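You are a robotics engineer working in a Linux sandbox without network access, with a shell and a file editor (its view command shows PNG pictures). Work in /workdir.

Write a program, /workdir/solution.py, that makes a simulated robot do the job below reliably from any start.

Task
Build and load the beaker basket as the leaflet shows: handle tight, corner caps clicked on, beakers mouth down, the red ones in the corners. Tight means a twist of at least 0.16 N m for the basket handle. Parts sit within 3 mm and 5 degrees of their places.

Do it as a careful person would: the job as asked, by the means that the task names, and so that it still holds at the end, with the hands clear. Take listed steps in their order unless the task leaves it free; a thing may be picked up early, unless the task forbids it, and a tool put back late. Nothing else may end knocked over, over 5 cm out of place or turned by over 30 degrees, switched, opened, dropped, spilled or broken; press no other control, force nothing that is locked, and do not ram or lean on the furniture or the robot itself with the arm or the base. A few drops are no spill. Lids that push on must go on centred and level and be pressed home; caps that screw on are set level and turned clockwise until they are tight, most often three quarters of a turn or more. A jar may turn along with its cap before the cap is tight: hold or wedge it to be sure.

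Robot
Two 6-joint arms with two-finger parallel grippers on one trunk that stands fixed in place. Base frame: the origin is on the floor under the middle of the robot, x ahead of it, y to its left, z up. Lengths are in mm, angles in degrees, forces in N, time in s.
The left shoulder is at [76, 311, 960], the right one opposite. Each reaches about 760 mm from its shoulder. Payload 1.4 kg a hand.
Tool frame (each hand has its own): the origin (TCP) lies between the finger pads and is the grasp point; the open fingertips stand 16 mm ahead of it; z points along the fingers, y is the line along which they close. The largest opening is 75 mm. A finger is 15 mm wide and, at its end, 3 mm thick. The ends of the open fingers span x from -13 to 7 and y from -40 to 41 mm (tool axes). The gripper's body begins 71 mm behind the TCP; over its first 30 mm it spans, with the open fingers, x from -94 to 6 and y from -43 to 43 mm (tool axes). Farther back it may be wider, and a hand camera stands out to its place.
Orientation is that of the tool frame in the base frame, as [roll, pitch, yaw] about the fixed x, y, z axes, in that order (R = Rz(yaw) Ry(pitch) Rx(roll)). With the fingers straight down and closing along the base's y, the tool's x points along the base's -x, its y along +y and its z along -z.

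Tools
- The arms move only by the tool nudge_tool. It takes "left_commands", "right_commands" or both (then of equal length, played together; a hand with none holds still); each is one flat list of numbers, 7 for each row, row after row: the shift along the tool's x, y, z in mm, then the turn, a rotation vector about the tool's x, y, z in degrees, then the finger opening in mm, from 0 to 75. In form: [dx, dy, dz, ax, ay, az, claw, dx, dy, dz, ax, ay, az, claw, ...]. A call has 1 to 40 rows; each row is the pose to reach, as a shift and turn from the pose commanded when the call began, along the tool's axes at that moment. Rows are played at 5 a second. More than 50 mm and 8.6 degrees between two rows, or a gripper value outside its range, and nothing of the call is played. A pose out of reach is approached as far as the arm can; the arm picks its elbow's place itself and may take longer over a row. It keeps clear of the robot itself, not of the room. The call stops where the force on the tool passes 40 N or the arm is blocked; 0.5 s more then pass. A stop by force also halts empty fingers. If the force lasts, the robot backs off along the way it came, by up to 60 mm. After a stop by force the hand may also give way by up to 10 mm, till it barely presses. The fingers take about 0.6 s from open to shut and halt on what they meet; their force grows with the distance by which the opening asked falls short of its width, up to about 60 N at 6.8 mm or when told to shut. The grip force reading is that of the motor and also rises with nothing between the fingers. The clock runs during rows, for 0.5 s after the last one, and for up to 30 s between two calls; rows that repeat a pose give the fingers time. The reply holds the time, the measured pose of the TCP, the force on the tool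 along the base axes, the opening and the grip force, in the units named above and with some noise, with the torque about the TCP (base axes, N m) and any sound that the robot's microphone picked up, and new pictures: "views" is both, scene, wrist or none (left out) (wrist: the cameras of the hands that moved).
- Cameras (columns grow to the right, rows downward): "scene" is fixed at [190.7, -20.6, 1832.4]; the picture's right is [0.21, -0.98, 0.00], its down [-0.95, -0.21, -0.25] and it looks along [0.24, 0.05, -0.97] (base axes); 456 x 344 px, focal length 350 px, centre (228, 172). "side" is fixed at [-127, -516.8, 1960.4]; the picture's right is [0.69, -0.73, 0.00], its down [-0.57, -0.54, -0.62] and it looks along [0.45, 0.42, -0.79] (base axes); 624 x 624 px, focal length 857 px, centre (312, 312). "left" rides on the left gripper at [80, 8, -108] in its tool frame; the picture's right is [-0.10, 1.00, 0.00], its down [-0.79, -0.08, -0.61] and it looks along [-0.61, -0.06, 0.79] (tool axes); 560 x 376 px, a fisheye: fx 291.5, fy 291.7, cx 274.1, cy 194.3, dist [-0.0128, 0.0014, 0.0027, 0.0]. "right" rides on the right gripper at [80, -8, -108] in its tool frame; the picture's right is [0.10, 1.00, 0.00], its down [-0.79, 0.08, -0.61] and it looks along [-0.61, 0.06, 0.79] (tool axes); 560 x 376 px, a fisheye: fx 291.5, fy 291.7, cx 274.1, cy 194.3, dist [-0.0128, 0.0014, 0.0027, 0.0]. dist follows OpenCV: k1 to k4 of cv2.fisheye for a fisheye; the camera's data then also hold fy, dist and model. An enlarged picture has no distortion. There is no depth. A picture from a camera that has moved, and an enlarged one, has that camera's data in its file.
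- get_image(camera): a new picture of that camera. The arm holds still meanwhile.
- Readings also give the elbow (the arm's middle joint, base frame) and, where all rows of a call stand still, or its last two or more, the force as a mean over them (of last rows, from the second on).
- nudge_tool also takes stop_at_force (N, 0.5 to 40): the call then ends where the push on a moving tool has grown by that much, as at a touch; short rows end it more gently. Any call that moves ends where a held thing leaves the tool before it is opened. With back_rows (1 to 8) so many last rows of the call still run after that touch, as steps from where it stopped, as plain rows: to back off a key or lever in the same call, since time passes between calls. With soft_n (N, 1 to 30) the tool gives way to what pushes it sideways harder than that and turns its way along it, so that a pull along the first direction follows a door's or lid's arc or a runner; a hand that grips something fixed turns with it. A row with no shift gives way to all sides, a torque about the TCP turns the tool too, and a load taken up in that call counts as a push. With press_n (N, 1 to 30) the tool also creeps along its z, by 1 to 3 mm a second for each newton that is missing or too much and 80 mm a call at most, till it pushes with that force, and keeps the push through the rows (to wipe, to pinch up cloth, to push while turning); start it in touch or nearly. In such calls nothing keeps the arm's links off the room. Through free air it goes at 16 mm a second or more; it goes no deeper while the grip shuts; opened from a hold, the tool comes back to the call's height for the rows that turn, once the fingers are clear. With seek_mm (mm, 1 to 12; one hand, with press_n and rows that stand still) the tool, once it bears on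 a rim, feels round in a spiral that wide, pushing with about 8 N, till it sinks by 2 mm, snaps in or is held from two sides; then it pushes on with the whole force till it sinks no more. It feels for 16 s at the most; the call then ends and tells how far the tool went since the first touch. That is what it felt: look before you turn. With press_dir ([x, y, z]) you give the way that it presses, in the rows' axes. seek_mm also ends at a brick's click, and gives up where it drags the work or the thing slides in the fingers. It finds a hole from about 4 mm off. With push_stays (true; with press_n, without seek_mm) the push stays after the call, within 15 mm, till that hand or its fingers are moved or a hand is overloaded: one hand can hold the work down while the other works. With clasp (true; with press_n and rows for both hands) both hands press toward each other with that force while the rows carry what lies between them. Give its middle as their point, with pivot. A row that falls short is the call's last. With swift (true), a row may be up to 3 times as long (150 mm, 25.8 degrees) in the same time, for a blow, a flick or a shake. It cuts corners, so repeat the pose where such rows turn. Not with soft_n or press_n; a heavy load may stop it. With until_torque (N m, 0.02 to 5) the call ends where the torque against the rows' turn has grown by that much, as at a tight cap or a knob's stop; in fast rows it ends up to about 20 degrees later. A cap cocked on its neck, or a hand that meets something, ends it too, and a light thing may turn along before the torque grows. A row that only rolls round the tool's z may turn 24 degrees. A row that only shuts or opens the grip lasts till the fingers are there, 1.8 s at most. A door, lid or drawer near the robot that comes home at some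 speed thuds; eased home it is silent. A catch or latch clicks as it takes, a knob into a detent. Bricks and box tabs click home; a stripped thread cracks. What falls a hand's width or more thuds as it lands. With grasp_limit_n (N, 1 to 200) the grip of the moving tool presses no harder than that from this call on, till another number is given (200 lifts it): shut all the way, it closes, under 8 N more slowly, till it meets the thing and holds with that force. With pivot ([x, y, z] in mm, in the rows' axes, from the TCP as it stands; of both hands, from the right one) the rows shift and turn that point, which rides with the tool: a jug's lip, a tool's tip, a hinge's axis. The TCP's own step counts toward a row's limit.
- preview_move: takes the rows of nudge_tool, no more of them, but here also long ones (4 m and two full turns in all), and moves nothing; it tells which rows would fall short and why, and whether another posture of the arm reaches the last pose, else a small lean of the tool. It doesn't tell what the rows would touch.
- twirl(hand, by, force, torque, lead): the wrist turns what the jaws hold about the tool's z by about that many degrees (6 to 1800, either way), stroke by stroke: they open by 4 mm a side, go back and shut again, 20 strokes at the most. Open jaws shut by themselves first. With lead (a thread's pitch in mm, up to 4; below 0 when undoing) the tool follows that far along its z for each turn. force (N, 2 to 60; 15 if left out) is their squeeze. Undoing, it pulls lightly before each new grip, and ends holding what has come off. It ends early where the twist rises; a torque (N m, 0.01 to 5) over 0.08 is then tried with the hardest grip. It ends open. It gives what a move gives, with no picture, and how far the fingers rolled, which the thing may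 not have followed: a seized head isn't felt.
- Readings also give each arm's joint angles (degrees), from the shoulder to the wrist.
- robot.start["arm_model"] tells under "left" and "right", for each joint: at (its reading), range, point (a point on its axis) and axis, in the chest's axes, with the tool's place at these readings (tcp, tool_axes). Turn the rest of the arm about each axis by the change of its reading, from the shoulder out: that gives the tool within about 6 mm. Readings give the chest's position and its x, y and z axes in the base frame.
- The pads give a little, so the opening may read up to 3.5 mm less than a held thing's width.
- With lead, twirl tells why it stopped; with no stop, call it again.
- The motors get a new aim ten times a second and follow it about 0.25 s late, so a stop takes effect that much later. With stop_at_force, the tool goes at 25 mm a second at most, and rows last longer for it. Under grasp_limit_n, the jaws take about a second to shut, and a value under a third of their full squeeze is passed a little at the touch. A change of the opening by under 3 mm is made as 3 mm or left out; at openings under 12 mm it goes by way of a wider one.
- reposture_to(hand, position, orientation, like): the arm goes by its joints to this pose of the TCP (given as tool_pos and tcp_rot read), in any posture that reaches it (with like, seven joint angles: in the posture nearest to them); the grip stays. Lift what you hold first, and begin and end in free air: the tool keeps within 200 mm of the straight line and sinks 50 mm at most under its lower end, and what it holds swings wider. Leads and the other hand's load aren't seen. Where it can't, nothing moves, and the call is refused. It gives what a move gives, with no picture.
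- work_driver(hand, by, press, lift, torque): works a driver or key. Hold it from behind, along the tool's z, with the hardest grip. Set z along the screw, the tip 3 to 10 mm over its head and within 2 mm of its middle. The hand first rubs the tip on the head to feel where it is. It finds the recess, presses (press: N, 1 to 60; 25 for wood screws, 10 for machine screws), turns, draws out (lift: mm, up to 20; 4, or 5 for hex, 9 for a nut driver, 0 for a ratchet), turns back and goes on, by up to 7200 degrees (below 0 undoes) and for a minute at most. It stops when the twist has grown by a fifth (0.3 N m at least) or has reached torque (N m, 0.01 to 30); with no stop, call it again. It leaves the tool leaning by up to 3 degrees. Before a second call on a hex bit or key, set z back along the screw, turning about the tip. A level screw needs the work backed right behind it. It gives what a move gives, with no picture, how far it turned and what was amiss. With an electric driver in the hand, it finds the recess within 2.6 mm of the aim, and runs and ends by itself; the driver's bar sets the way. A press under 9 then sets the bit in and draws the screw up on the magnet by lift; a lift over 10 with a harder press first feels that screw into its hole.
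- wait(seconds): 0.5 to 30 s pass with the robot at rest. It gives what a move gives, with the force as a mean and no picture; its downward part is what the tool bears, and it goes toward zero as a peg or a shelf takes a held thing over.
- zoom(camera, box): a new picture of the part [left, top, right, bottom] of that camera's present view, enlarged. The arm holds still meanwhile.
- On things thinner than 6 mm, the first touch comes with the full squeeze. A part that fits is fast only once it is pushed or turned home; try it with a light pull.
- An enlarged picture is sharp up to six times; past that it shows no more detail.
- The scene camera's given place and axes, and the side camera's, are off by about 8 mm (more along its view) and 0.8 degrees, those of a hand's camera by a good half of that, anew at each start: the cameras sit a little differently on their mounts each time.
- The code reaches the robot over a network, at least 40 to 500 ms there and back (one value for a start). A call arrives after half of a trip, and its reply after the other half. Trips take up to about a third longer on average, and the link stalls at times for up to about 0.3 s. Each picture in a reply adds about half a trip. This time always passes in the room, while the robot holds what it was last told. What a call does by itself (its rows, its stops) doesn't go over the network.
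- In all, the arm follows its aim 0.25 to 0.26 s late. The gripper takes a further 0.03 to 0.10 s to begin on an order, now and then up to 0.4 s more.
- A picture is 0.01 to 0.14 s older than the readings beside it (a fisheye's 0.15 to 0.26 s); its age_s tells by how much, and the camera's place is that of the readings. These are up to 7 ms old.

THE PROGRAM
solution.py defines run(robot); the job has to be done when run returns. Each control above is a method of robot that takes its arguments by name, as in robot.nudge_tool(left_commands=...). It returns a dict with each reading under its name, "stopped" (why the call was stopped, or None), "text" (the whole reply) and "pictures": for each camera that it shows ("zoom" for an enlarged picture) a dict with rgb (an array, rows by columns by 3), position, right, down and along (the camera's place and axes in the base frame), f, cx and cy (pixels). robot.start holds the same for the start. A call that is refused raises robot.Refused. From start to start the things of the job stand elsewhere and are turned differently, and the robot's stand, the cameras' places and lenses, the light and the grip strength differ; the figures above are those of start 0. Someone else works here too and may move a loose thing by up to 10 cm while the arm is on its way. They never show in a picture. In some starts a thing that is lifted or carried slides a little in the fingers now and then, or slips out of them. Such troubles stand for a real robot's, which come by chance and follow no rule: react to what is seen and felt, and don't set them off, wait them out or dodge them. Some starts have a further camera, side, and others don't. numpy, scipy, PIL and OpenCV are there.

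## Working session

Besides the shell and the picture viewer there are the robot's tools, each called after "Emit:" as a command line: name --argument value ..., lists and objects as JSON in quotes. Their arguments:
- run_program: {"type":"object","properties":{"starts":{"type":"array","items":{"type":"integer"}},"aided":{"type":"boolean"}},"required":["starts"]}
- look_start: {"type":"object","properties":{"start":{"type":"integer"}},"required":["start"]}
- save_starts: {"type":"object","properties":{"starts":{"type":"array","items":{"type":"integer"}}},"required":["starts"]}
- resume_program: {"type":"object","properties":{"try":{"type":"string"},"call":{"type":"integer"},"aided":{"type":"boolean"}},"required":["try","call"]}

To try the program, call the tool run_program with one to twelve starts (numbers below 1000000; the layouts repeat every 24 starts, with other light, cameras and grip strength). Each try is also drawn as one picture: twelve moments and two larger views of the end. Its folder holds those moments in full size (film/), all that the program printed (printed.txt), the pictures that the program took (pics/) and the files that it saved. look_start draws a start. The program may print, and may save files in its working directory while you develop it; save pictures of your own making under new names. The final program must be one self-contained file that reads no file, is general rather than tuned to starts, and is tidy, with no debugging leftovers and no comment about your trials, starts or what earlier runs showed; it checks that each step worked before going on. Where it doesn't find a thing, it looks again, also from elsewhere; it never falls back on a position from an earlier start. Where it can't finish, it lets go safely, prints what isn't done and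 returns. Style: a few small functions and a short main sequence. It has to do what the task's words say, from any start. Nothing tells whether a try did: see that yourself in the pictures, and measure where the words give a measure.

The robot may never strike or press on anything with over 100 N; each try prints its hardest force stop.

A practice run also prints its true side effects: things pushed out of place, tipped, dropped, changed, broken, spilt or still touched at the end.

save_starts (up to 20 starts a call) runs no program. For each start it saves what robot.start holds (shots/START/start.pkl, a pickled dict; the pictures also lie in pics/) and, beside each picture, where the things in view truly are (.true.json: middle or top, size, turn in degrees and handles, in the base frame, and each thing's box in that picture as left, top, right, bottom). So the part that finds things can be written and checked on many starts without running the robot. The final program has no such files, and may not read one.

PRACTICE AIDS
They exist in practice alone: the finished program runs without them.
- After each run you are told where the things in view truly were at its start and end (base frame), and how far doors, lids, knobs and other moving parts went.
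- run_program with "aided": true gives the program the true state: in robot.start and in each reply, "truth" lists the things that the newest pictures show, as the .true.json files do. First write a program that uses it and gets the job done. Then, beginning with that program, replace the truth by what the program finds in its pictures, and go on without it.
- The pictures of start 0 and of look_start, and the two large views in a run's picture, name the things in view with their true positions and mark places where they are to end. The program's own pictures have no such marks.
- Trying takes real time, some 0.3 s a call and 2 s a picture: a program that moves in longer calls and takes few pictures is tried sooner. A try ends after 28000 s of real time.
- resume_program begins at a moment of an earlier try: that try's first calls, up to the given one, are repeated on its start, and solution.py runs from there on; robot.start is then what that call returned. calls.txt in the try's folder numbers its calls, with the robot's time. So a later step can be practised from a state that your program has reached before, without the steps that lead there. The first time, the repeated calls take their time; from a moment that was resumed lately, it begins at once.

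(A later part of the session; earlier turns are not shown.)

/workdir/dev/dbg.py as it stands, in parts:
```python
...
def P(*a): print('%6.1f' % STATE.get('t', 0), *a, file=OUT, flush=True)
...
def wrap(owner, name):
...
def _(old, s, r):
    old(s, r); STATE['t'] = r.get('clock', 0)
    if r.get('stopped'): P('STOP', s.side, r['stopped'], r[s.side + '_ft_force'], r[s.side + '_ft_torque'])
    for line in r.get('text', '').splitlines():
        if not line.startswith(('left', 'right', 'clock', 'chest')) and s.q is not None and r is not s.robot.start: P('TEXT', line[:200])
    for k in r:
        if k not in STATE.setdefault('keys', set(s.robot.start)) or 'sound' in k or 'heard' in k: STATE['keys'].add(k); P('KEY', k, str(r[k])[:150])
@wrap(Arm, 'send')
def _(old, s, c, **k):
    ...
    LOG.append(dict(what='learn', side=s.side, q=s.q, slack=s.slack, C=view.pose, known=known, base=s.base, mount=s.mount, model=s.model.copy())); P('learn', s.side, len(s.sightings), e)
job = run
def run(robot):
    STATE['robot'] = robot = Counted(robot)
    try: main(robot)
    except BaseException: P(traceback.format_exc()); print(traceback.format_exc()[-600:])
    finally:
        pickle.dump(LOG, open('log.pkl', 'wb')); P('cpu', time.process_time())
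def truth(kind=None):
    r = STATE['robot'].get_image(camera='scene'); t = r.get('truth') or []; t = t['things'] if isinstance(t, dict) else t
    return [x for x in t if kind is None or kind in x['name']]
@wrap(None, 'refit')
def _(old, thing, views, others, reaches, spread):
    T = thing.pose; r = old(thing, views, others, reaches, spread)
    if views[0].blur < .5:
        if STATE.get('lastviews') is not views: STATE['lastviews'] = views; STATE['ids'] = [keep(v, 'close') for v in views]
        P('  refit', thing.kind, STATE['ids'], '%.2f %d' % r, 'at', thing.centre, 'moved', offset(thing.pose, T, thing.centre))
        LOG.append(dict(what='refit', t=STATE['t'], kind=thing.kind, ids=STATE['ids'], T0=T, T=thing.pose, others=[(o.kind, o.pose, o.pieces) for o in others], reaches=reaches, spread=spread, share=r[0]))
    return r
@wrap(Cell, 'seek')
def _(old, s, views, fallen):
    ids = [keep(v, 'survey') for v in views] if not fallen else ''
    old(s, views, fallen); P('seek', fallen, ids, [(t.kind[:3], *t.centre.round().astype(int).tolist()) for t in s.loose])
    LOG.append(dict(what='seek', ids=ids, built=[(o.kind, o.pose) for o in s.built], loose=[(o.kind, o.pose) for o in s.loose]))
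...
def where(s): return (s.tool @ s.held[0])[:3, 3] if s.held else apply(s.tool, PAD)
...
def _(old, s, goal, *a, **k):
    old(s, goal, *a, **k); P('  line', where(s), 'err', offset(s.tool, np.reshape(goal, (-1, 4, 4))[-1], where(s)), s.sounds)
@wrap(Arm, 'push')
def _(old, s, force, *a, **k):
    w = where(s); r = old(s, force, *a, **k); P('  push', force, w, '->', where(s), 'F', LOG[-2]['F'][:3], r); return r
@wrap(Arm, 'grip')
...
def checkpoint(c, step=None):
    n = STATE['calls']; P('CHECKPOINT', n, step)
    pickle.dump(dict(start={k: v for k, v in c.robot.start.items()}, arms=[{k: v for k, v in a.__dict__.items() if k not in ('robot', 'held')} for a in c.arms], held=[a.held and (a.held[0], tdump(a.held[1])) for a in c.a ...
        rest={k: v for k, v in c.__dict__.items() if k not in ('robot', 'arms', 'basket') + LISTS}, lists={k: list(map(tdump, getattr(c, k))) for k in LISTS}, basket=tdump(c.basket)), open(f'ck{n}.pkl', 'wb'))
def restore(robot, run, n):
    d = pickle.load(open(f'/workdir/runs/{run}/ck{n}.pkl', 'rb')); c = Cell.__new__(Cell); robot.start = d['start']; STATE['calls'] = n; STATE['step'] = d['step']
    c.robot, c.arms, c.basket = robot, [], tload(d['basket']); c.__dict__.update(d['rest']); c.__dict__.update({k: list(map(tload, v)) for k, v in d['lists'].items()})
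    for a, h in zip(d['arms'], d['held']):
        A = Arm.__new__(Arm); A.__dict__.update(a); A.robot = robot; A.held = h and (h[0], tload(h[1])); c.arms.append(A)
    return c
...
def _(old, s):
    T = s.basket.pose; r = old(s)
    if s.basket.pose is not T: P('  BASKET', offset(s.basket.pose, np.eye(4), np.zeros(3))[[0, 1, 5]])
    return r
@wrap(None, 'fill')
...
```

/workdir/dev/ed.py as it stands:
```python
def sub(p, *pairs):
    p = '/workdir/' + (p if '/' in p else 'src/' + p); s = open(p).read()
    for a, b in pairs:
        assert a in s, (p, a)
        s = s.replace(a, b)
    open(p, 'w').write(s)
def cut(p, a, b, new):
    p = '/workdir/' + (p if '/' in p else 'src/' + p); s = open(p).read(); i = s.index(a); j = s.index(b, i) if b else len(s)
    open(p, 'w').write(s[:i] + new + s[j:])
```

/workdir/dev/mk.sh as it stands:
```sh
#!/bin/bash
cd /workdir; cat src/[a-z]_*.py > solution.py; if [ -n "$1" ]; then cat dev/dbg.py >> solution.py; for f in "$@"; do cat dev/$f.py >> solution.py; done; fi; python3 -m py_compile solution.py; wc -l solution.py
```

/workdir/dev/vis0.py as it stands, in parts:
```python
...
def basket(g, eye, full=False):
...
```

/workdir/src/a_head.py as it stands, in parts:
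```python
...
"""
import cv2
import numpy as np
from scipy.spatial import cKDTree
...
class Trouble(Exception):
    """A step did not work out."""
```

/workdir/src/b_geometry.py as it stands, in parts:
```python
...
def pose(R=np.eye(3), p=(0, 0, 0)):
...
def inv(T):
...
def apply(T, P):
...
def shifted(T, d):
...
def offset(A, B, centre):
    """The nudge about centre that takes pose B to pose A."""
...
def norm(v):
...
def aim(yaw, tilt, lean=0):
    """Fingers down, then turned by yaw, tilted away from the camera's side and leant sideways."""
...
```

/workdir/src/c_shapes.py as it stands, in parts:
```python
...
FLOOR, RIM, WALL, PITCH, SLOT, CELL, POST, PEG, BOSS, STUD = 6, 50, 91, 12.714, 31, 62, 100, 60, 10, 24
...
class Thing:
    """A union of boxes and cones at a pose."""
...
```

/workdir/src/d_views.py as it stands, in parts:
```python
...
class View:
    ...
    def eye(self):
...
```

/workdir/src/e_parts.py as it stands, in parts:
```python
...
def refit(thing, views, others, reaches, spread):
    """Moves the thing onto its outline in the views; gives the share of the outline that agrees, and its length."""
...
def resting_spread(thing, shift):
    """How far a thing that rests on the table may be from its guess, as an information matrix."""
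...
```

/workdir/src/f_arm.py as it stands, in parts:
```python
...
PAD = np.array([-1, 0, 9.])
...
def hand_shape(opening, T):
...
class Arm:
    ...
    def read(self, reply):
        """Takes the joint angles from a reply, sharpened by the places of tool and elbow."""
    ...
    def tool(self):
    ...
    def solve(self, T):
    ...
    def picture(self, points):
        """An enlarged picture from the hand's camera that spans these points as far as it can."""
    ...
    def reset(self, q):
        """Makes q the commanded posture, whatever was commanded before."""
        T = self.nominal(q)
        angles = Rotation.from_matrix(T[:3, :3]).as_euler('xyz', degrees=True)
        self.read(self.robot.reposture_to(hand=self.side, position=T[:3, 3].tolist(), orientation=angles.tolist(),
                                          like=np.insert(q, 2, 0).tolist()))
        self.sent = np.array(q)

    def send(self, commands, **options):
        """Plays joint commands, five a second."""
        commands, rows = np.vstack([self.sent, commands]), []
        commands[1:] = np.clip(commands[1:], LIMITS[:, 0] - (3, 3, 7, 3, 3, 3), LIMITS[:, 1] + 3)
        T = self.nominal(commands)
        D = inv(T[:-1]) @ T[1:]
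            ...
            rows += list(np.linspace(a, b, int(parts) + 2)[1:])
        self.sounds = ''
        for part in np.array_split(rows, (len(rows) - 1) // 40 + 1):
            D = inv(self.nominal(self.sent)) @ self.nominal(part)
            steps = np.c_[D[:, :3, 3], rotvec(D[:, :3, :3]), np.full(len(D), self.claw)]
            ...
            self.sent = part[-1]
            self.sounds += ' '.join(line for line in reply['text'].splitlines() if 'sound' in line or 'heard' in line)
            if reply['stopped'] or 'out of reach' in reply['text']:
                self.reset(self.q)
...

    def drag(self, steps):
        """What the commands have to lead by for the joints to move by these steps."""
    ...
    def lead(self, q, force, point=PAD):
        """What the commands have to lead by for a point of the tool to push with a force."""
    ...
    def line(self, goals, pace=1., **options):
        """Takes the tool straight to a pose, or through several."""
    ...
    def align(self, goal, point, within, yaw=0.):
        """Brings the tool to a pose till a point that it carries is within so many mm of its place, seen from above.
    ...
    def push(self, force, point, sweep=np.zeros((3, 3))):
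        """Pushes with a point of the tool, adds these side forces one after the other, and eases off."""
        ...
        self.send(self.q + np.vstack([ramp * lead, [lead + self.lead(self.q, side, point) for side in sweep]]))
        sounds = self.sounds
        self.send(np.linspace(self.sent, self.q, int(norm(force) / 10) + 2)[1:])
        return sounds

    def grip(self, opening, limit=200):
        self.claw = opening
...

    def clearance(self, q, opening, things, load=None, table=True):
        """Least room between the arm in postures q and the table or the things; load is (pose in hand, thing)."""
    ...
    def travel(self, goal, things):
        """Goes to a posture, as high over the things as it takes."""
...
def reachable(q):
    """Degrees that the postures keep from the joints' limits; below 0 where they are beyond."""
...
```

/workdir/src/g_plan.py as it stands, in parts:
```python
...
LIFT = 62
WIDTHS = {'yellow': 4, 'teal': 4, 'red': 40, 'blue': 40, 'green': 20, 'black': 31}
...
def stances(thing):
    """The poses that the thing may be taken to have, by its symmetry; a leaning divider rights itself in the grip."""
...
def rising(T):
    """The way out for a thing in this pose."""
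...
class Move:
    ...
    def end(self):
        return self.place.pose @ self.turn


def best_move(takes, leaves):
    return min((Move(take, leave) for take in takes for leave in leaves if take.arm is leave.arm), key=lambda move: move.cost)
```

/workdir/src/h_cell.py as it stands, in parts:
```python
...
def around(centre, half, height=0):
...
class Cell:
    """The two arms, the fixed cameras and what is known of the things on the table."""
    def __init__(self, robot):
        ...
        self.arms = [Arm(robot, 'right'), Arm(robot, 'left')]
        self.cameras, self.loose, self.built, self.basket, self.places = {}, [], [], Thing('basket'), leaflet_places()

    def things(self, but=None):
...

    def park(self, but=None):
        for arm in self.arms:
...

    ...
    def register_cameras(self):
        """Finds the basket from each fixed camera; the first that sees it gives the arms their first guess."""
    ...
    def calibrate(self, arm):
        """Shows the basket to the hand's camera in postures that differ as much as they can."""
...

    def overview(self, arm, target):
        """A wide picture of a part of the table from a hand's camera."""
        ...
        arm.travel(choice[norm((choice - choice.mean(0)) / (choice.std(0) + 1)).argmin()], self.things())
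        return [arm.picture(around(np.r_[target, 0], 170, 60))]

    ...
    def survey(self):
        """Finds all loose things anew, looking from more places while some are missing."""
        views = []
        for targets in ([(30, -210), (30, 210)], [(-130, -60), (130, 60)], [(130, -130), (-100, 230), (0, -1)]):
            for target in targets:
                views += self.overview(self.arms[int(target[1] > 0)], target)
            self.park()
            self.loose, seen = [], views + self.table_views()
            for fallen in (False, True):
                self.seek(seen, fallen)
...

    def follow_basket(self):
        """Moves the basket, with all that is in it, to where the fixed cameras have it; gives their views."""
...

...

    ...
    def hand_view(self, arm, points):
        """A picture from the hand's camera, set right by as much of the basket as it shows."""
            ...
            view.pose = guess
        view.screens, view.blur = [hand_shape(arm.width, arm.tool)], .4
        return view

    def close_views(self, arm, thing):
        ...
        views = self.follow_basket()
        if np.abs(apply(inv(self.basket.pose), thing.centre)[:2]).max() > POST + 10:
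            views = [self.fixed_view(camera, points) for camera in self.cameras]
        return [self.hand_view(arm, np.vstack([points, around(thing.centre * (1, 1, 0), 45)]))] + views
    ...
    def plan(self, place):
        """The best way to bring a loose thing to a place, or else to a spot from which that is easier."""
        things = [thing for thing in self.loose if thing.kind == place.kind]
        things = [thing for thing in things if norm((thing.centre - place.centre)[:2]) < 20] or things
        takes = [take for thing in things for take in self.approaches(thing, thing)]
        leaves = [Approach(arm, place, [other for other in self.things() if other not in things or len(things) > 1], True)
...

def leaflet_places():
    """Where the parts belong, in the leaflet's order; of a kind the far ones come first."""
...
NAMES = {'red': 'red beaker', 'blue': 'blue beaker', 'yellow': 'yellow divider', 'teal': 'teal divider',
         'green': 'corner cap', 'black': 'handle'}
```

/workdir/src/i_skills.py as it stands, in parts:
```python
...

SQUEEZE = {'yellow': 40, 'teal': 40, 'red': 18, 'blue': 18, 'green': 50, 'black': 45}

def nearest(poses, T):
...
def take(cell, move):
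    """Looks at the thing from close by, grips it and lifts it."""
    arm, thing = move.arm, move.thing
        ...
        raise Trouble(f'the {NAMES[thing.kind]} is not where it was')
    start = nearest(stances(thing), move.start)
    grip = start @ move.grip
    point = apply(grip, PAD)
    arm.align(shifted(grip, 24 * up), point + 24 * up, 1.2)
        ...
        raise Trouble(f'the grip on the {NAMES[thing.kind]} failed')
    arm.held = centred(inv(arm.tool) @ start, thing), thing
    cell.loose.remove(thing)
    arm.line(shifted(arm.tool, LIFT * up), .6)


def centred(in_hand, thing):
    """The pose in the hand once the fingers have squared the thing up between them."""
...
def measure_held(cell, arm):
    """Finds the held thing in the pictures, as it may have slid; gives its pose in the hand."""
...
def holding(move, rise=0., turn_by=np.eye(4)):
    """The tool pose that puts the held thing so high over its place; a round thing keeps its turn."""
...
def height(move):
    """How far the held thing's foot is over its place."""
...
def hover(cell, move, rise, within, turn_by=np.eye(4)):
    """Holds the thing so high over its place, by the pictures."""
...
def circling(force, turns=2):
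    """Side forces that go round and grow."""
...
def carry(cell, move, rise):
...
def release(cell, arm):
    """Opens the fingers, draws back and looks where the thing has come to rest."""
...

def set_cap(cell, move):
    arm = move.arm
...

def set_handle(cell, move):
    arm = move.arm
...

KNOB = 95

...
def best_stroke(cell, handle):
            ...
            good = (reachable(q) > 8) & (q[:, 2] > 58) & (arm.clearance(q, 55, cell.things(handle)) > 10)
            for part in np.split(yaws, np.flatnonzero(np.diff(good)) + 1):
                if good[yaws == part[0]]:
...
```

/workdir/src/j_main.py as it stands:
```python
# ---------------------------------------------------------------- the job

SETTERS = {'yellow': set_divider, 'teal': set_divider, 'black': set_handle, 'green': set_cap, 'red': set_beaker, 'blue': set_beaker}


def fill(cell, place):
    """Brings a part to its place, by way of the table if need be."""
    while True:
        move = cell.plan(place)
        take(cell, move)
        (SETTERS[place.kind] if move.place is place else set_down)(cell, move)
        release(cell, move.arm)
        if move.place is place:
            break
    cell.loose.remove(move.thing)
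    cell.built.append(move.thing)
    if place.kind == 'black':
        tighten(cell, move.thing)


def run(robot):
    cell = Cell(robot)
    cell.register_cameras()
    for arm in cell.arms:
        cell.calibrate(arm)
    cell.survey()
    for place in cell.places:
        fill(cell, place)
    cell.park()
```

```bash
cd /workdir; cat > tmp/e.py <<'E'
exec(open('/workdir/dev/ed.py').read())
sub('f_arm.py',
("""        self.sounds = ''
        for part""", """        for part"""),
("""            self.sounds += ' '.join(line for line in reply['text'].splitlines() if 'sound' in line or 'heard' in line)
""", """            self.sounds += reply.get('heard', '')
"""),
("""        sounds = self.sounds
        self.send(np.linspace(self.sent, self.q, int(norm(force) / 10) + 2)[1:])
        return sounds
""", """        self.send(np.linspace(self.sent, self.q, int(norm(force) / 10) + 2)[1:])
"""),
("""        self.read(self.robot.reposture_to(hand=self.side, position=T[:3, 3].tolist(), orientation=angles.tolist(),
                                          like=np.insert(q, 2, 0).tolist()))
        self.sent = np.array(q)
""", """        try:
            self.read(self.robot.reposture_to(hand=self.side, position=T[:3, 3].tolist(), orientation=angles.tolist(),
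                                              like=np.insert(q, 2, 0).tolist()))
            self.sent = np.array(q)
        except self.robot.Refused:
            self.sent = self.q
"""),
("""    def grip(self, opening""", '''    def rise(self, height):
        """Takes the fingers straight up to a height, or as far as they get."""
        goals = shifted(self.tool, np.linspace(0, height - self.tool[2, 3], 9)[1:, None] * Z)
        goals = goals[reachable(self.solve(goals)) > -1]
        if height > self.tool[2, 3] + 5 and len(goals):
            self.line(goals[-1], .6)

    def holds(self):
        return self.held is not None and self.width > max(WIDTHS[self.held[1].kind] - 8, 1.5)

    def grip(self, opening'''))
cut('i_skills.py', "def set_cap(", "def set_handle(", '''def press_home(arm):
    """Presses harder and harder till a snap is heard."""
    arm.sounds = ''
    for force in (10, 17, 24, 31):
        try:
            arm.push(-force * Z, PAD)
        except Trouble:
            break
        if 'snap' in arm.sounds:
            break
    return 'snap' in arm.sounds


def set_cap(cell, move):
    arm = move.arm
    carry(cell, move, 30)
    for _ in range(4):
        hover(cell, move, PEG - RIM + 5, .6)
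        arm.line(holding(move, 4), .3)
        arm.push(-2 * Z, PAD, circling(1.5))
        measure_held(cell, arm)
        if height(move) < 6 and press_home(arm):
            return
        arm.line(holding(move, PEG - RIM + 8), .4)
    raise Trouble('the cap does not click on')


''')
cut('i_skills.py', "KNOB = 95", None, '''KNOB, ON_KNOB, TIGHT = 95, np.array([-2, 0, 5.]), .25


def on_knob(handle, yaw, tilt):
    R = aim(yaw, tilt)
    return pose(R, apply(handle.pose, KNOB * Z) - R @ ON_KNOB)


def best_stroke(cell, handle):
    """The arm, tilt and yaws that give a long clockwise turn of the knob with the hand nearly upright."""
    strokes, yaws = [], np.arange(126, -127, -7)
    for arm in cell.arms:
        for tilt in range(5, 56, 5):
            q = arm.solve(on_knob(handle, yaws, tilt))
            good = (reachable(q) > 8) & (q[:, 2] > 58) & (arm.clearance(q, 55, cell.things(handle)) > 10)
            for part in np.split(yaws, np.flatnonzero(np.diff(good)) + 1):
                if good[yaws == part[0]]:
                    spare = max(len(part) - 20, 0) // 2
                    strokes.append((min(len(part), 20) - tilt / 5, arm, tilt, part[spare:len(part) - spare]))
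    if not strokes:
        raise Trouble('the handle is out of reach')
    return max(strokes, key=lambda stroke: stroke[0])[1:]


def stroke(arm, poses, twists):
    """Turns the knob in small steps, bearing down so that the basket stays put; tells whether it has come tight."""
    rise = 0
    for T in poses:
        sunk = np.clip((apply(arm.tool, ON_KNOB) - apply(T, ON_KNOB))[2], -4, 4)
        q = arm.solve(shifted(T, sunk * Z))
        arm.send([q + arm.drag(q - arm.q) + arm.lead(q, -(8 + 20 * rise) * Z)] * 2)
        twists.append(arm.reply[arm.side + '_ft_torque'][2])
        before, rise = rise, max(twists[-1] - np.median(twists), 0)
        if rise > TIGHT and before > TIGHT / 2:
            return True
    return False


def tighten(cell, handle):
    """Turns the knob clockwise, stroke by stroke, till the twist has risen well over what counts as tight."""
    arm, tilt, yaws = best_stroke(cell, handle)
    cell.park(but=arm)
    arm.claw, twists = 55, [.05] * 4
    arm.travel(arm.solve(shifted(on_knob(handle, yaws[0], tilt), 40 * Z)), cell.things())
    for _ in range(2500 // np.ptp(yaws)):
        if refit(handle, cell.close_views(arm, handle), cell.things(handle), (5, 3, 2), [3, 3, 2, 3, 3, 1])[0] < .3:
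            cell.built.remove(handle)
            raise Trouble('the handle has left its stud')
        arm.align(on_knob(handle, yaws[0], tilt), apply(handle.pose, KNOB * Z), 1.)
        arm.grip(0, SQUEEZE['black'])
        cell.tight = stroke(arm, on_knob(handle, yaws[1:], tilt), twists)
        arm.send([arm.q])
        arm.grip(55)
        if cell.tight:
            return arm.rise(CLEAR + 30)
        arm.line(on_knob(handle, yaws[::-1], tilt))
    raise Trouble('the handle does not come tight')


''')
sub('i_skills.py',
("SQUEEZE = {", "CLEAR = 125\nSQUEEZE = {"),
('''"""Looks at the thing from close by, grips it and lifts it."""''', '''"""Looks at the thing from close by and grips it."""'''),
("""    start = nearest(stances(thing), move.start)
    grip = start @ move.grip
""", """    move.start = nearest(stances(thing), move.start)
    grip = move.start @ move.grip
"""),
("""    arm.held = centred(inv(arm.tool) @ start, thing), thing
    cell.loose.remove(thing)
    arm.line(shifted(arm.tool, LIFT * up), .6)
""", """    arm.held = centred(inv(arm.tool) @ move.start, thing), thing
    cell.loose.remove(thing)
"""),
)
sub('g_plan.py', ("""        return self.place.pose @ self.turn
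""", """        return self.place.pose @ self.turn

    def reverse(self):
        \"\"\"Makes the place that the thing came from its goal.\"\"\"
        self.place, self.turn = Thing(self.thing.kind, self.start), np.eye(4)
"""))
sub('h_cell.py',
("""        self.cameras, self.loose, self.built, self.basket, self.places = {}, [], [], Thing('basket'), leaflet_places()
""", """        self.cameras, self.loose, self.built, self.tight = {}, [], [], False
        self.basket, self.places = Thing('basket'), leaflet_places()
"""),
("""    def park(self""", '''    def part_at(self, place):
        return next((thing for thing in self.built if norm(thing.centre - place.centre) < 15), None)

    def undone(self):
        """The places that still need work, in their order."""
        return [place for place in self.places if not self.part_at(place) or place.kind == 'black' and not self.tight]

    def within_basket(self, thing):
        return np.abs(apply(inv(self.basket.pose), thing.centre)[:2]).max() < POST + 5

    def park(self'''),
("        if np.abs(apply(inv(self.basket.pose), thing.centre)[:2]).max() > POST + 10:\n", "        if not self.within_basket(thing):\n"),
("""        things = [thing for thing in things if norm((thing.centre - place.centre)[:2]) < 20] or things
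""", """        things = [thing for thing in things if self.within_basket(thing)] or things
        if not things:
            raise Trouble(f'no {NAMES[place.kind]} was found')
"""),
("""            self.park()
            self.loose, seen""", """            self.park()
            self.follow_basket()
            self.loose, seen"""),
("""    def follow_basket(self""", '''    def inspect(self):
        """Looks at the beakers in the basket; those that don't sit well count as loose again."""
        views = self.overview(self.arms[0], self.basket.pose[:2, 3], 125)
        self.park()
        views += self.follow_basket()
        for place in self.places:
            thing = self.part_at(place)
            if thing and place.kind in ('red', 'blue'):
                share, length = refit(thing, views, self.things(thing), (5, 3, 2, 1.5), resting_spread(thing, 3))
                if length > 20 and (share < .3 or not sits(thing, place)):
                    self.built.remove(thing)
                    self.loose.append(thing)

    def follow_basket(self'''),
("""    def overview(self, arm, target):""", """    def overview(self, arm, target, half=170):"""),
("""        return [arm.picture(around(np.r_[target, 0], 170, 60))]""", """        return [self.hand_view(arm, around(np.r_[target, 0], half, 60))]"""),
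("""def leaflet_places():""", '''def sits(thing, place):
    """Whether a part is in its place, as far as the pictures can tell; they show heights less well."""
    slack = 2.2 if place.kind in ('red', 'blue') else 4
    return norm((thing.centre - place.centre) * (1, 1, .4)) < slack and thing.pose[2, 2] > np.cos(np.radians(4))


def leaflet_places():'''),
)
open('/workdir/src/j_main.py','w').write('''# ---------------------------------------------------------------- the job

SETTERS = {'yellow': set_divider, 'teal': set_divider, 'black': set_handle, 'green': set_cap, 'red': set_beaker, 'blue': set_beaker}


def fill(cell, place):
    """Brings a part to its place, or to a spot on the table from which that is easier."""
    move = cell.plan(place)
    arm, thing = move.arm, move.thing
    take(cell, move)
    for attempt in range(4):
        if attempt == 3:
            move.reverse()
        try:
            if attempt:
                arm.rise(CLEAR)
            else:
                arm.line(shifted(arm.tool, LIFT * rising(move.start)), .6)
            (SETTERS[place.kind] if move.place is place else set_down)(cell, move)
            break
        except Trouble as trouble:
            if not arm.holds() or attempt == 3:
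                raise
            print('Trying again:', trouble)
    release(cell, arm)
    if move.place is place and sits(thing, place):
        cell.loose.remove(thing)
        cell.built.append(thing)


def let_go(cell):
    """Sets down whatever is still held, opens the hands and takes them clear."""
    for arm in cell.arms:
        if arm.holds():
            with suppress(Trouble):
                arm.line(shifted(arm.tool, (8 - arm.tool[2, 3]) * Z), .3, stop_at_force=8)
        arm.held = None
        with suppress(Trouble):
            if arm.claw == 0:
                arm.grip(min(arm.width + 12, 75))
            arm.rise(CLEAR)
    cell.park()


def build(cell):
    """Works through the leaflet; after a setback it clears its hands and looks over the table anew."""
    tries, lost = Counter(), True
    while cell.undone():
        place = cell.undone()[0]
        tries[place] += 1
        if tries[place] > 8:
            raise Trouble(f'a {NAMES[place.kind]} could not be put in place')
        try:
            if lost:
                let_go(cell)
                cell.survey()
                lost = False
            if cell.part_at(place):
                tighten(cell, cell.part_at(place))
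            else:
                fill(cell, place)
            if not cell.undone():
                cell.inspect()
        except Trouble as trouble:
            print('Setback:', trouble)
            lost = True


def run(robot):
    cell = Cell(robot)
    try:
        cell.register_cameras()
        for arm in cell.arms:
            cell.calibrate(arm)
        build(cell)
    except (Trouble, robot.Refused) as trouble:
        print('Giving up:', trouble)
    with suppress(Trouble, robot.Refused):
        let_go(cell)
    left = [NAMES[place.kind] for place in cell.undone()]
    print('Not done: ' + ', '.join(left) if left else 'The basket is built and loaded.')
''')
sub('a_head.py', ("import cv2\n", "from collections import Counter\nfrom contextlib import suppress\n\nimport cv2\n"))
sub('dev/dbg.py',
("w = where(s); r = old(s, force, *a, **k); P('  push', force, w, '->', where(s), 'F', LOG[-2]['F'][:3], r); return r", "w = where(s); old(s, force, *a, **k); P('  push', force, w, '->', where(s), 'F', LOG[-2]['F'][:3], s.sounds)"),
("where(s)), s.sounds)\n@wrap(Arm, 'push')", "where(s)))\n@wrap(Arm, 'push')"),
("""    for k in r:
        if k not in STATE.setdefault('keys', set(s.robot.start)) or 'sound' in k or 'heard' in k: STATE['keys'].add(k); P('KEY', k, str(r[k])[:150])
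""", """    if 'heard' in r: P('KEY heard', repr(r['heard']))
"""),
("""    if r.get('stopped'): P('STOP', s.side, r['stopped'], r[s.side + '_ft_force'], r[s.side + '_ft_torque'])
""", """    if r.get('stopped'): P('STOP', s.side, r['stopped'], r[s.side + '_ft_force'], r[s.side + '_ft_torque'], s.width)
"""),
("if not line.startswith(('left', 'right', 'clock', 'chest'))", "if not line.startswith(('left', 'right', 'clock', 'chest', 'stopped', 'heard'))"),
("job = run\n", """job = run
real_print = print
def print(*a): P('PRINT', *a); real_print('%.0f' % STATE.get('t', 0), *[str(x)[:70] for x in a])
@wrap(None, 'stroke')
def _(old, arm, poses, twists):
    n = len(twists); m = len(LOG)
    try: return old(arm, poses, twists)
    finally:
        P('  STROKE', (100 * np.array(twists[n:])).round().astype(int), 'Fz', np.array([e['F'][2] for e in LOG[m:]]).round().astype(int))
        if 'truth' in arm.robot.start: P('  TRUE', [(t['centre'], t['yaw'], t['tilt']) for t in truth('handle') + truth('divider')[:1]])
@wrap(None, 'best_stroke')
def _(old, *a):
    r = old(*a); P('STROKES', r[0].side, r[1], r[2][[0, -1]]); return r
@wrap(None, 'locate_basket')
def _(old, *a):
    r = old(*a); STATE.setdefault('shares', []).append(r[1]); return r
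@wrap(None, 'sits')
def _(old, thing, place):
    r = old(thing, place); P('  SITS' if r else '  OFF', thing.kind, thing.centre - place.centre, 'tilt %.1f' % np.degrees(np.arccos(min(1, thing.pose[2, 2])))); return r
"""),
("""    T = s.basket.pose; r = old(s)
    if s.basket.pose is not T: P('  BASKET', offset(s.basket.pose, np.eye(4), np.zeros(3))[[0, 1, 5]])
""", """    T = s.basket.pose; STATE['shares'] = []; r = old(s); sh = STATE['shares']
    if s.basket.pose is not T or len(sh) > 1: P('  BASKET', offset(s.basket.pose, np.eye(4), np.zeros(3))[[0, 1, 5]], 'share %.2f %.2f' % (sh[0], max(sh)), len(sh))
"""),
("print(traceback.format_exc()[-600:])", "real_print(traceback.format_exc()[-300:])"),
("pickle.dump(dict(start={k: v for k, v in c.robot.start.items()}, ", "pickle.dump(dict(start={k: v for k, v in c.robot.start.items()} if 'ck' not in STATE else STATE['ck'], "),
("open(f'ck{n}.pkl', 'wb'))\n", "open(f'ck{n}.pkl', 'wb'))\n    STATE.setdefault('ck', f'ck{n}.pkl')\n"),
("c = Cell.__new__(Cell); robot.start = d['start'];", "c = Cell.__new__(Cell); robot.start = d['start'] if isinstance(d['start'], dict) else pickle.load(open(f'/workdir/runs/{run}/' + d['start'], 'rb'))['start'];"),
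("if k not in ('robot', 'held')}", "if k not in ('robot', 'held', 'reply', 'lens')} | dict(reply={k: v for k, v in a.reply.items() if k != 'pictures'}, lens={k: v for k, v in a.lens.items() if k != 'rgb'})"),
)
E
python3 tmp/e.py; grep -h "KEY" runs/017_start3/out.txt | head; tail -48 runs/017_start3/out.txt | head -22 | cut -c1-200; df -h /workdir; du -sh runs; dev/mk.sh x1
```

```text
  10.7 KEY right joints allow a turn about the tool's z of [120.0, -120.0]
  60.6 KEY left joints allow a turn about the tool's z of [130.0, -110.0]
 152.8 KEY left_mean force [0.05, 0.21, 0.04]
 152.8 KEY right_mean force [0.01, -0.1, -0.03]
 419.7 KEY stopped in row 5 (right hand) the torque grew by the amount asked; the commanded pose is now the measured one
 480.9 KEY heard snap
 480.9 KEY stops so far 1
 480.9 KEY stopped in row 12 (right hand) the arm was blocked; the commanded pose is now the measured one
 480.9 TEXT stops so far: 1
 480.9 TEXT stopped in row 12 (right hand): the arm was blocked; the commanded pose is now the measured one
 480.9 KEY heard snap
 480.9 KEY stops so far 1
 480.9 KEY stopped in row 12 (right hand) the arm was blocked; the commanded pose is now the measured one
 481.9 TEXT stops so far: 1
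 481.9 Traceback (most recent call last):
  File "solution.py", line 1431, in run
    try: main(robot)
         ~~~~^^^^^^^
  File "solution.py", line 1509, in main
    def main(robot): job(robot)
                     ~~~^^^^^^^
  File "solution.py", line 1393, in run
    fill(cell, place)
    ~~~~^^^^^^^^^^^^^
  File "solution.py", line 1408, in <lambda>
    new = lambda *a, **k: f(old, *a, **k)
                          ~^^^^^^^^^^^^^^
  File "solution.py", line 1494, in _
    checkpoint(c, c.places.index(place)); old(c, place)
                                          ~~~^^^^^^^^^^
Filesystem      Size  Used Avail Use% Mounted on
/dev/vda        252G  3.2G   78G   4% /
1.4G	runs
1680 solution.py
```

```bash
cd /workdir; cat > tmp/e.py <<'E'
exec(open('/workdir/dev/ed.py').read())
sub('h_cell.py',
("""        views = self.overview(self.arms[0], self.basket.pose[:2, 3], 125)
        self.park()
        views += self.follow_basket()
""", """        self.park()
        views = self.follow_basket()
        views = self.overview(self.arms[0], self.basket.pose[:2, 3], 125) + views
"""),
("""            self.park()
            self.follow_basket()
            self.loose, seen""", """            self.park()
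            self.loose, seen"""),
("""        views = []
        for targets""", """        views = []
        self.follow_basket()
        for targets"""),
("""        view.screens, view.blur = [hand_shape(arm.width, arm.tool)], .4
""", """        view.screens, view.blur = [hand_shape(arm.width, arm.tool)], .4 if view.eye[2] < 280 else .8
"""))
sub('dev/dbg.py', ("    if views[0].blur < .5:\n", "    if not STATE.get('seeking'):\n"),
("    old(s, views, fallen); P('seek'", "    STATE['seeking'] = 1; old(s, views, fallen); STATE['seeking'] = 0; P('seek'"))
E
python3 tmp/e.py; dev/mk.sh x1
```

```text
1680 solution.py
```

Emit:
run_program --starts '[0,1,2,5]' --aided true

```text
start 0: the program crashed; ended at 9 s after 8 calls; force stops 0; side effects: none; picture: runs/019_start0/film.png
truly, at the start (base frame, mm): divider middle [560.0, -112.0, 772.0], turned 0.0 degrees; divider middle [565.0, -136.0, 772.0], turned 0.0 degrees; divider middle [560.0, -184.0, 772.0], turned 0.0 degrees; divider middle [560.0, -220.0, 772.0], turned 0.0 degrees; juice beaker middle [352.0, 212.0, 778.0], turned 92.0 degrees; juice beaker middle [381.0, 286.0, 778.0], turned 64.0 degrees; juice beaker middle [442.0, 205.0, 778.0], turned 89.0 degrees; juice beaker middle [475.0, 317.0, 778.0], turned 94.0 degrees; juice beaker middle [554.0, 222.0, 778.0], turned 85.0 degrees; juice beaker middle [551.0, 296.0, 778.0], turned 74.0 degrees; juice beaker middle [630.0, 217.0, 778.0], turned 91.0 degrees; juice beaker middle [660.0, 318.0, 778.0], turned 67.0 degrees; basket handle middle [421.0, -138.0, 757.0], turned -106.0 degrees; corner cap middle [344.0, -27.0, 751.0], turned -106.0 degrees; corner cap middle [325.0, -73.0, 751.0], turned 58.0 degrees; corner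 cap middle [355.0, 28.0, 751.0], turned 86.0 degrees
truly, at the end (base frame, mm): divider middle [560.0, -112.0, 772.0], turned 0.0 degrees; divider middle [565.0, -136.0, 772.0], turned 0.0 degrees; divider middle [560.0, -184.0, 772.0], turned 0.0 degrees; divider middle [560.0, -220.0, 772.0], turned 0.0 degrees; juice beaker middle [352.0, 212.0, 778.0], turned 92.0 degrees; juice beaker middle [381.0, 286.0, 778.0], turned 64.0 degrees; juice beaker middle [442.0, 205.0, 778.0], turned 89.0 degrees; juice beaker middle [475.0, 317.0, 778.0], turned 94.0 degrees; juice beaker middle [554.0, 222.0, 778.0], turned 85.0 degrees; juice beaker middle [551.0, 296.0, 778.0], turned 74.0 degrees; juice beaker middle [630.0, 217.0, 778.0], turned 91.0 degrees; juice beaker middle [660.0, 318.0, 778.0], turned 67.0 degrees; basket handle middle [421.0, -138.0, 757.0], turned -106.0 degrees; corner cap middle [344.0, -27.0, 751.0], turned -106.0 degrees; corner cap middle [325.0, -73.0, 751.0], turned 58.0 degrees; corner cap middle [355.0, 28.0, 751.0], turned 86.0 degrees
t recent call last):
  File "solution.py", line 1601, in run
    try: main(robot)
         ~~~~^^^^^^^
  File "solution.py", line 1680, in main
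    def main(robot): job(robot)
                     ~~~^^^^^^^
  File "solution.py", line 1540, in run
    cell.calibrate(arm)
    ~~~~~~~~~~~~~~^^^^^
  File "solution.py", line 1062, in calibrate
    arm.learn(view, found[0])
    ~~~~~~~~~^^^^^^^^^^^^^^^^
  File "solution.py", line 1561, in <lambda>
    new = lambda *a, **k: f(old, *a, **k)
                          ~^^^^^^^^^^^^^^
  File "solution.py", line 1579, in _
    LOG.append(dict(what='learn', side=s.side, q=s.q, slack=s.slack, C=view.pose, known=known, base=s.base, mount=s.mount, model=s.model.copy())); P('learn', s.side, len(s.sightings), e)
                                                                                                                                                   ~^^^^^^^^^^^^^^^^^^^^^^^^^^^^^^^^^^^^^^
  File "solution.py", line 1553, in P
    def P(*a): print('%6.1f' % STATE.get('t', 0), *a, file=OUT, flush=True)
               ~~~~~^^^^^^^^^^^^^^^^^^^^^^^^^^^^^^^^^^^^^^^^^^^^^^^^^^^^^^^
TypeError: print() got an unexpected keyword argument 'file'

During handling of the above exception, another exception occurred:

Traceback (most recent call last):
  File "solution.py", line 1602, in run
    except BaseException: P(traceback.format_exc()); real_print(traceback.format_exc()[-300:])
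                          ~^^^^^^^^^^^^^^^^^^^^^^^^
  File "solution.py", line 1553, in P
    def P(*a): print('%6.1f' % STATE.get('t', 0), *a, file=OUT, flush=True)
               ~~~~~^^^^^^^^^^^^^^^^^^^^^^^^^^^^^^^^^^^^^^^^^^^^^^^^^^^^^^^
TypeError: print() got an unexpected keyword argument 'file'

During handling of the above exception, another exception occurred:

Traceback (most recent call last):
  File "solution.py", line 1604, in run
    pickle.dump(LOG, open('log.pkl', 'wb')); P('cpu', time.process_time())
                                             ~^^^^^^^^^^^^^^^^^^^^^^^^^^^^
  File "solution.py", line 1553, in P
    def P(*a): print('%6.1f' % STATE.get('t', 0), *a, file=OUT, flush=True)
               ~~~~~^^^^^^^^^^^^^^^^^^^^^^^^^^^^^^^^^^^^^^^^^^^^^^^^^^^^^^^
TypeError: print() got an unexpected keyword argument 'file'

start 1: the program crashed; ended at 11 s after 8 calls; force stops 0; side effects: none; picture: runs/019_start1/film.png
truly, at the start (base frame, mm): divider middle [560.0, -112.0, 772.0], turned 0.0 degrees; divider middle [560.0, -148.0, 772.0], turned 0.0 degrees; divider middle [560.0, -184.0, 772.0], turned 0.0 degrees; divider middle [560.0, -220.0, 772.0], turned 0.0 degrees; juice beaker middle [347.0, 198.0, 778.0], turned 104.0 degrees; juice beaker middle [386.0, 317.0, 778.0], turned 106.0 degrees; juice beaker middle [476.0, 212.0, 778.0], turned 101.0 degrees; juice beaker middle [476.0, 302.0, 778.0], turned 99.0 degrees; juice beaker middle [560.0, 222.0, 778.0], turned 88.0 degrees; juice beaker middle [545.0, 292.0, 778.0], turned 90.0 degrees; juice beaker middle [647.0, 198.0, 778.0], turned 82.0 degrees; juice beaker middle [672.0, 306.0, 778.0], turned 105.0 degrees; basket handle middle [346.0, 16.0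, 757.0], turned -47.0 degrees; corner cap middle [321.0, -75.0, 751.0], turned -103.0 degrees; corner cap middle [428.0, -118.0, 751.0], turned 170.0 degrees; corner cap middle [445.0, -249.0, 751.0], turned -101.0 degrees
truly, at the end (base frame, mm): divider middle [560.0, -112.0, 772.0], turned 0.0 degrees; divider middle [560.0, -148.0, 772.0], turned 0.0 degrees; divider middle [560.0, -184.0, 772.0], turned 0.0 degrees; divider middle [560.0, -220.0, 772.0], turned 0.0 degrees; juice beaker middle [347.0, 198.0, 778.0], turned 104.0 degrees; juice beaker middle [386.0, 317.0, 778.0], turned 106.0 degrees; juice beaker middle [476.0, 212.0, 778.0], turned 101.0 degrees; juice beaker middle [476.0, 302.0, 778.0], turned 99.0 degrees; juice beaker middle [560.0, 222.0, 778.0], turned 88.0 degrees; juice beaker middle [545.0, 292.0, 778.0], turned 90.0 degrees; juice beaker middle [647.0, 198.0, 778.0], turned 82.0 degrees; juice beaker middle [672.0, 306.0, 778.0], turned 105.0 degrees; basket handle middle [346.0, 16.0, 757.0], turned -47.0 degrees; corner cap middle [321.0, -75.0, 751.0], turned -103.0 degrees; corner cap middle [428.0, -118.0, 751.0], turned 170.0 degrees; corner cap middle [445.0, -249.0, 751.0], turned -101.0 degrees
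t recent call last):
  File "solution.py", line 1601, in run
    try: main(robot)
         ~~~~^^^^^^^
  File "solution.py", line 1680, in main
    def main(robot): job(robot)
                     ~~~^^^^^^^
  File "solution.py", line 1540, in run
    cell.calibrate(arm)
    ~~~~~~~~~~~~~~^^^^^
  File "solution.py", line 1062, in calibrate
    arm.learn(view, found[0])
    ~~~~~~~~~^^^^^^^^^^^^^^^^
  File "solution.py", line 1561, in <lambda>
    new = lambda *a, **k: f(old, *a, **k)
                          ~^^^^^^^^^^^^^^
  File "solution.py", line 1579, in _
    LOG.append(dict(what='learn', side=s.side, q=s.q, slack=s.slack, C=view.pose, known=known, base=s.base, mount=s.mount, model=s.model.copy())); P('learn', s.side, len(s.sightings), e)
                                                                                                                                                   ~^^^^^^^^^^^^^^^^^^^^^^^^^^^^^^^^^^^^^^
  File "solution.py", line 1553, in P
    def P(*a): print('%6.1f' % STATE.get('t', 0), *a, file=OUT, flush=True)
               ~~~~~^^^^^^^^^^^^^^^^^^^^^^^^^^^^^^^^^^^^^^^^^^^^^^^^^^^^^^^
TypeError: print() got an unexpected keyword argument 'file'

During handling of the above exception, another exception occurred:

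Traceback (most recent call last):
  File "solution.py", line 1602, in run
    except BaseException: P(traceback.format_exc()); real_print(traceback.format_exc()[-300:])
                          ~^^^^^^^^^^^^^^^^^^^^^^^^
  File "solution.py", line 1553, in P
    def P(*a): print('%6.1f' % STATE.get('t', 0), *a, file=OUT, flush=True)
               ~~~~~^^^^^^^^^^^^^^^^^^^^^^^^^^^^^^^^^^^^^^^^^^^^^^^^^^^^^^^
TypeError: print() got an unexpected keyword argument 'file'

During handling of the above exception, another exception occurred:

Traceback (most recent call last):
  File "solution.py", line 1604, in run
    pickle.dump(LOG, open('log.pkl', 'wb')); P('cpu', time.process_time())
                                             ~^^^^^^^^^^^^^^^^^^^^^^^^^^^^
  File "solution.py", line 1553, in P
    def P(*a): print('%6.1f' % STATE.get('t', 0), *a, file=OUT, flush=True)
               ~~~~~^^^^^^^^^^^^^^^^^^^^^^^^^^^^^^^^^^^^^^^^^^^^^^^^^^^^^^^
TypeError: print() got an unexpected keyword argument 'file'

start 2: the program crashed; ended at 9 s after 8 calls; force stops 0; side effects: none; picture: runs/019_start2/film.png
truly, at the start (base frame, mm): divider middle [555.0, -162.0, 772.0], turned 0.0 degrees; divider middle [560.0, -198.0, 772.0], turned 0.0 degrees; divider middle [560.0, -234.0, 772.0], turned 0.0 degrees; divider middle [560.0, -270.0, 772.0], turned 0.0 degrees; juice beaker middle [385.0, 171.0, 778.0], turned 91.0 degrees; juice beaker middle [380.0, 274.0, 778.0], turned 52.0 degrees; juice beaker middle [455.0, 177.0, 778.0], turned 91.0 degrees; juice beaker middle [468.0, 275.0, 778.0], turned 77.0 degrees; juice beaker middle [530.0, 151.0, 778.0], turned 96.0 degrees; juice beaker middle [554.0, 237.0, 778.0], turned 82.0 degrees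; juice beaker middle [620.0, 159.0, 778.0], turned 82.0 degrees; juice beaker middle [635.0, 271.0, 778.0], turned 102.0 degrees; basket handle middle [363.0, -213.0, 757.0], turned -177.0 degrees; corner cap middle [341.0, -95.0, 751.0], turned 34.0 degrees; corner cap middle [440.0, -301.0, 751.0], turned -157.0 degrees; corner cap middle [323.0, 73.0, 751.0], turned -160.0 degrees
truly, at the end (base frame, mm): divider middle [555.0, -162.0, 772.0], turned 0.0 degrees; divider middle [560.0, -198.0, 772.0], turned 0.0 degrees; divider middle [560.0, -234.0, 772.0], turned 0.0 degrees; divider middle [560.0, -270.0, 772.0], turned 0.0 degrees; juice beaker middle [385.0, 171.0, 778.0], turned 91.0 degrees; juice beaker middle [380.0, 274.0, 778.0], turned 52.0 degrees; juice beaker middle [455.0, 177.0, 778.0], turned 91.0 degrees; juice beaker middle [468.0, 275.0, 778.0], turned 77.0 degrees; juice beaker middle [530.0, 151.0, 778.0], turned 96.0 degrees; juice beaker middle [554.0, 237.0, 778.0], turned 82.0 degrees; juice beaker middle [620.0, 159.0, 778.0], turned 82.0 degrees; juice beaker middle [635.0, 271.0, 778.0], turned 102.0 degrees; basket handle middle [363.0, -213.0, 757.0], turned -177.0 degrees; corner cap middle [341.0, -95.0, 751.0], turned 34.0 degrees; corner cap middle [440.0, -301.0, 751.0], turned -157.0 degrees; corner cap middle [323.0, 73.0, 751.0], turned -160.0 degrees
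t recent call last):
  File "solution.py", line 1601, in run
    try: main(robot)
         ~~~~^^^^^^^
  File "solution.py", line 1680, in main
    def main(robot): job(robot)
                     ~~~^^^^^^^
  File "solution.py", line 1540, in run
    cell.calibrate(arm)
    ~~~~~~~~~~~~~~^^^^^
  File "solution.py", line 1062, in calibrate
    arm.learn(view, found[0])
    ~~~~~~~~~^^^^^^^^^^^^^^^^
  File "solution.py", line 1561, in <lambda>
    new = lambda *a, **k: f(old, *a, **k)
                          ~^^^^^^^^^^^^^^
  File "solution.py", line 1579, in _
    LOG.append(dict(what='learn', side=s.side, q=s.q, slack=s.slack, C=view.pose, known=known, base=s.base, mount=s.mount, model=s.model.copy())); P('learn', s.side, len(s.sightings), e)
                                                                                                                                                   ~^^^^^^^^^^^^^^^^^^^^^^^^^^^^^^^^^^^^^^
  File "solution.py", line 1553, in P
    def P(*a): print('%6.1f' % STATE.get('t', 0), *a, file=OUT, flush=True)
               ~~~~~^^^^^^^^^^^^^^^^^^^^^^^^^^^^^^^^^^^^^^^^^^^^^^^^^^^^^^^
TypeError: print() got an unexpected keyword argument 'file'

During handling of the above exception, another exception occurred:

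Traceback (most recent call last):
  File "solution.py", line 1602, in run
    except BaseException: P(traceback.format_exc()); real_print(traceback.format_exc()[-300:])
                          ~^^^^^^^^^^^^^^^^^^^^^^^^
  File "solution.py", line 1553, in P
    def P(*a): print('%6.1f' % STATE.get('t', 0), *a, file=OUT, flush=True)
               ~~~~~^^^^^^^^^^^^^^^^^^^^^^^^^^^^^^^^^^^^^^^^^^^^^^^^^^^^^^^
TypeError: print() got an unexpected keyword argument 'file'

During handling of the above exception, another exception occurred:

Traceback (most recent call last):
  File "solution.py", line 1604, in run
    pickle.dump(LOG, open('log.pkl', 'wb')); P('cpu', time.process_time())
                                             ~^^^^^^^^^^^^^^^^^^^^^^^^^^^^
  File "solution.py", line 1553, in P
    def P(*a): print('%6.1f' % STATE.get('t', 0), *a, file=OUT, flush=True)
               ~~~~~^^^^^^^^^^^^^^^^^^^^^^^^^^^^^^^^^^^^^^^^^^^^^^^^^^^^^^^
TypeError: print() got an unexpected keyword argument 'file'

start 5: the program crashed; ended at 10 s after 8 calls; force stops 0; side effects: none; picture: runs/019_start5/film.png
truly, at the start (base frame, mm): divider middle [533.0, -188.0, 768.0], turned -1.0 degrees; divider middle [560.0, -248.0, 772.0], turned 1.0 degrees; divider middle [560.0, -284.0, 772.0], turned 0.0 degrees; divider middle [560.0, -320.0, 772.0], turned 0.0 degrees; juice beaker middle [349.0, 121.0, 778.0], turned 106.0 degrees; juice beaker middle [347.0, 203.0, 778.0], turned 111.0 degrees; juice beaker middle [435.0, 100.0, 778.0], turned 64.0 degrees; juice beaker middle [454.0, 207.0, 778.0], turned 84.0 degrees; juice beaker middle [540.0, 103.0, 778.0], turned 76.0 degrees; juice beaker middle [546.0, 202.0, 778.0], turned 91.0 degrees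; juice beaker middle [623.0, 97.0, 778.0], turned 92.0 degrees; juice beaker middle [617.0, 180.0, 778.0], turned 100.0 degrees; basket handle middle [299.0, -134.0, 751.0], turned 120.0 degrees; corner cap middle [371.0, -320.0, 751.0], turned -37.0 degrees; corner cap middle [328.0, -280.0, 751.0], turned -158.0 degrees; corner cap middle [398.0, -267.0, 751.0], turned -106.0 degrees
truly, at the end (base frame, mm): divider middle [533.0, -188.0, 768.0], turned -1.0 degrees; divider middle [560.0, -248.0, 772.0], turned 1.0 degrees; divider middle [560.0, -284.0, 772.0], turned 0.0 degrees; divider middle [560.0, -320.0, 772.0], turned 0.0 degrees; juice beaker middle [349.0, 121.0, 778.0], turned 106.0 degrees; juice beaker middle [347.0, 203.0, 778.0], turned 111.0 degrees; juice beaker middle [435.0, 100.0, 778.0], turned 64.0 degrees; juice beaker middle [454.0, 207.0, 778.0], turned 84.0 degrees; juice beaker middle [540.0, 103.0, 778.0], turned 76.0 degrees; juice beaker middle [546.0, 202.0, 778.0], turned 91.0 degrees; juice beaker middle [623.0, 97.0, 778.0], turned 92.0 degrees; juice beaker middle [617.0, 180.0, 778.0], turned 100.0 degrees; basket handle middle [299.0, -134.0, 751.0], turned 120.0 degrees; corner cap middle [371.0, -320.0, 751.0], turned -37.0 degrees; corner cap middle [328.0, -280.0, 751.0], turned -158.0 degrees; corner cap middle [398.0, -267.0, 751.0], turned -106.0 degrees
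t recent call last):
  File "solution.py", line 1601, in run
    try: main(robot)
         ~~~~^^^^^^^
  File "solution.py", line 1680, in main
    def main(robot): job(robot)
                     ~~~^^^^^^^
  File "solution.py", line 1540, in run
    cell.calibrate(arm)
    ~~~~~~~~~~~~~~^^^^^
  File "solution.py", line 1062, in calibrate
    arm.learn(view, found[0])
    ~~~~~~~~~^^^^^^^^^^^^^^^^
  File "solution.py", line 1561, in <lambda>
    new = lambda *a, **k: f(old, *a, **k)
                          ~^^^^^^^^^^^^^^
  File "solution.py", line 1579, in _
    LOG.append(dict(what='learn', side=s.side, q=s.q, slack=s.slack, C=view.pose, known=known, base=s.base, mount=s.mount, model=s.model.copy())); P('learn', s.side, len(s.sightings), e)
                                                                                                                                                   ~^^^^^^^^^^^^^^^^^^^^^^^^^^^^^^^^^^^^^^
  File "solution.py", line 1553, in P
    def P(*a): print('%6.1f' % STATE.get('t', 0), *a, file=OUT, flush=True)
               ~~~~~^^^^^^^^^^^^^^^^^^^^^^^^^^^^^^^^^^^^^^^^^^^^^^^^^^^^^^^
TypeError: print() got an unexpected keyword argument 'file'

During handling of the above exception, another exception occurred:

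Traceback (most recent call last):
  File "solution.py", line 1602, in run
    except BaseException: P(traceback.format_exc()); real_print(traceback.format_exc()[-300:])
                          ~^^^^^^^^^^^^^^^^^^^^^^^^
  File "solution.py", line 1553, in P
    def P(*a): print('%6.1f' % STATE.get('t', 0), *a, file=OUT, flush=True)
               ~~~~~^^^^^^^^^^^^^^^^^^^^^^^^^^^^^^^^^^^^^^^^^^^^^^^^^^^^^^^
TypeError: print() got an unexpected keyword argument 'file'

During handling of the above exception, another exception occurred:

Traceback (most recent call last):
  File "solution.py", line 1604, in run
    pickle.dump(LOG, open('log.pkl', 'wb')); P('cpu', time.process_time())
                                             ~^^^^^^^^^^^^^^^^^^^^^^^^^^^^
  File "solution.py", line 1553, in P
    def P(*a): print('%6.1f' % STATE.get('t', 0), *a, file=OUT, flush=True)
               ~~~~~^^^^^^^^^^^^^^^^^^^^^^^^^^^^^^^^^^^^^^^^^^^^^^^^^^^^^^^
TypeError: print() got an unexpected keyword argument 'file'
```

```bash
cd /workdir; cat > tmp/e.py <<'E'
exec(open('/workdir/dev/ed.py').read())
sub('dev/dbg.py', ("def P(*a): print('%6.1f'", "real_print = print\ndef P(*a): real_print('%6.1f'"), ("job = run\nreal_print = print\n", "job = run\n"))
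E
python3 tmp/e.py; dev/mk.sh x1; rm -rf runs/019_*; python3 -m pyflakes solution.py 2>&1 | head; cat > dev/undef.py <<'E'
import ast, builtins, sys, symtable
src=open('/workdir/solution.py').read(); top=symtable.symtable(src,'s','exec'); G={s.get_name() for s in top.get_symbols() if s.is_assigned() or s.is_imported() or s.is_namespace()}; used=set()
def walk(t):
    for s in t.get_symbols():
        if s.is_global() and s.is_referenced():
            used.add(s.get_name())
            if s.get_name() not in G and not hasattr(builtins,s.get_name()): print('undefined',s.get_name(),'in',t.get_name())
    for c in t.get_children(): walk(c)
walk(top); print('unused:', sorted(G-used-{'run','_'}))
E
python3 dev/undef.py; mkdir -p /tmp/w; cd /tmp/w; python3 -c "
import runpy; g=runpy.run_path('/workdir/solution.py'); g['P']('x'); g['print']('a', 1)"; cat out.txt
```

```text
1680 solution.py
python3.13: No module named pyflakes
unused: ['VIEWS', 'restore']
0 a 1
   0.0 x
   0.0 PRINT a 1
```

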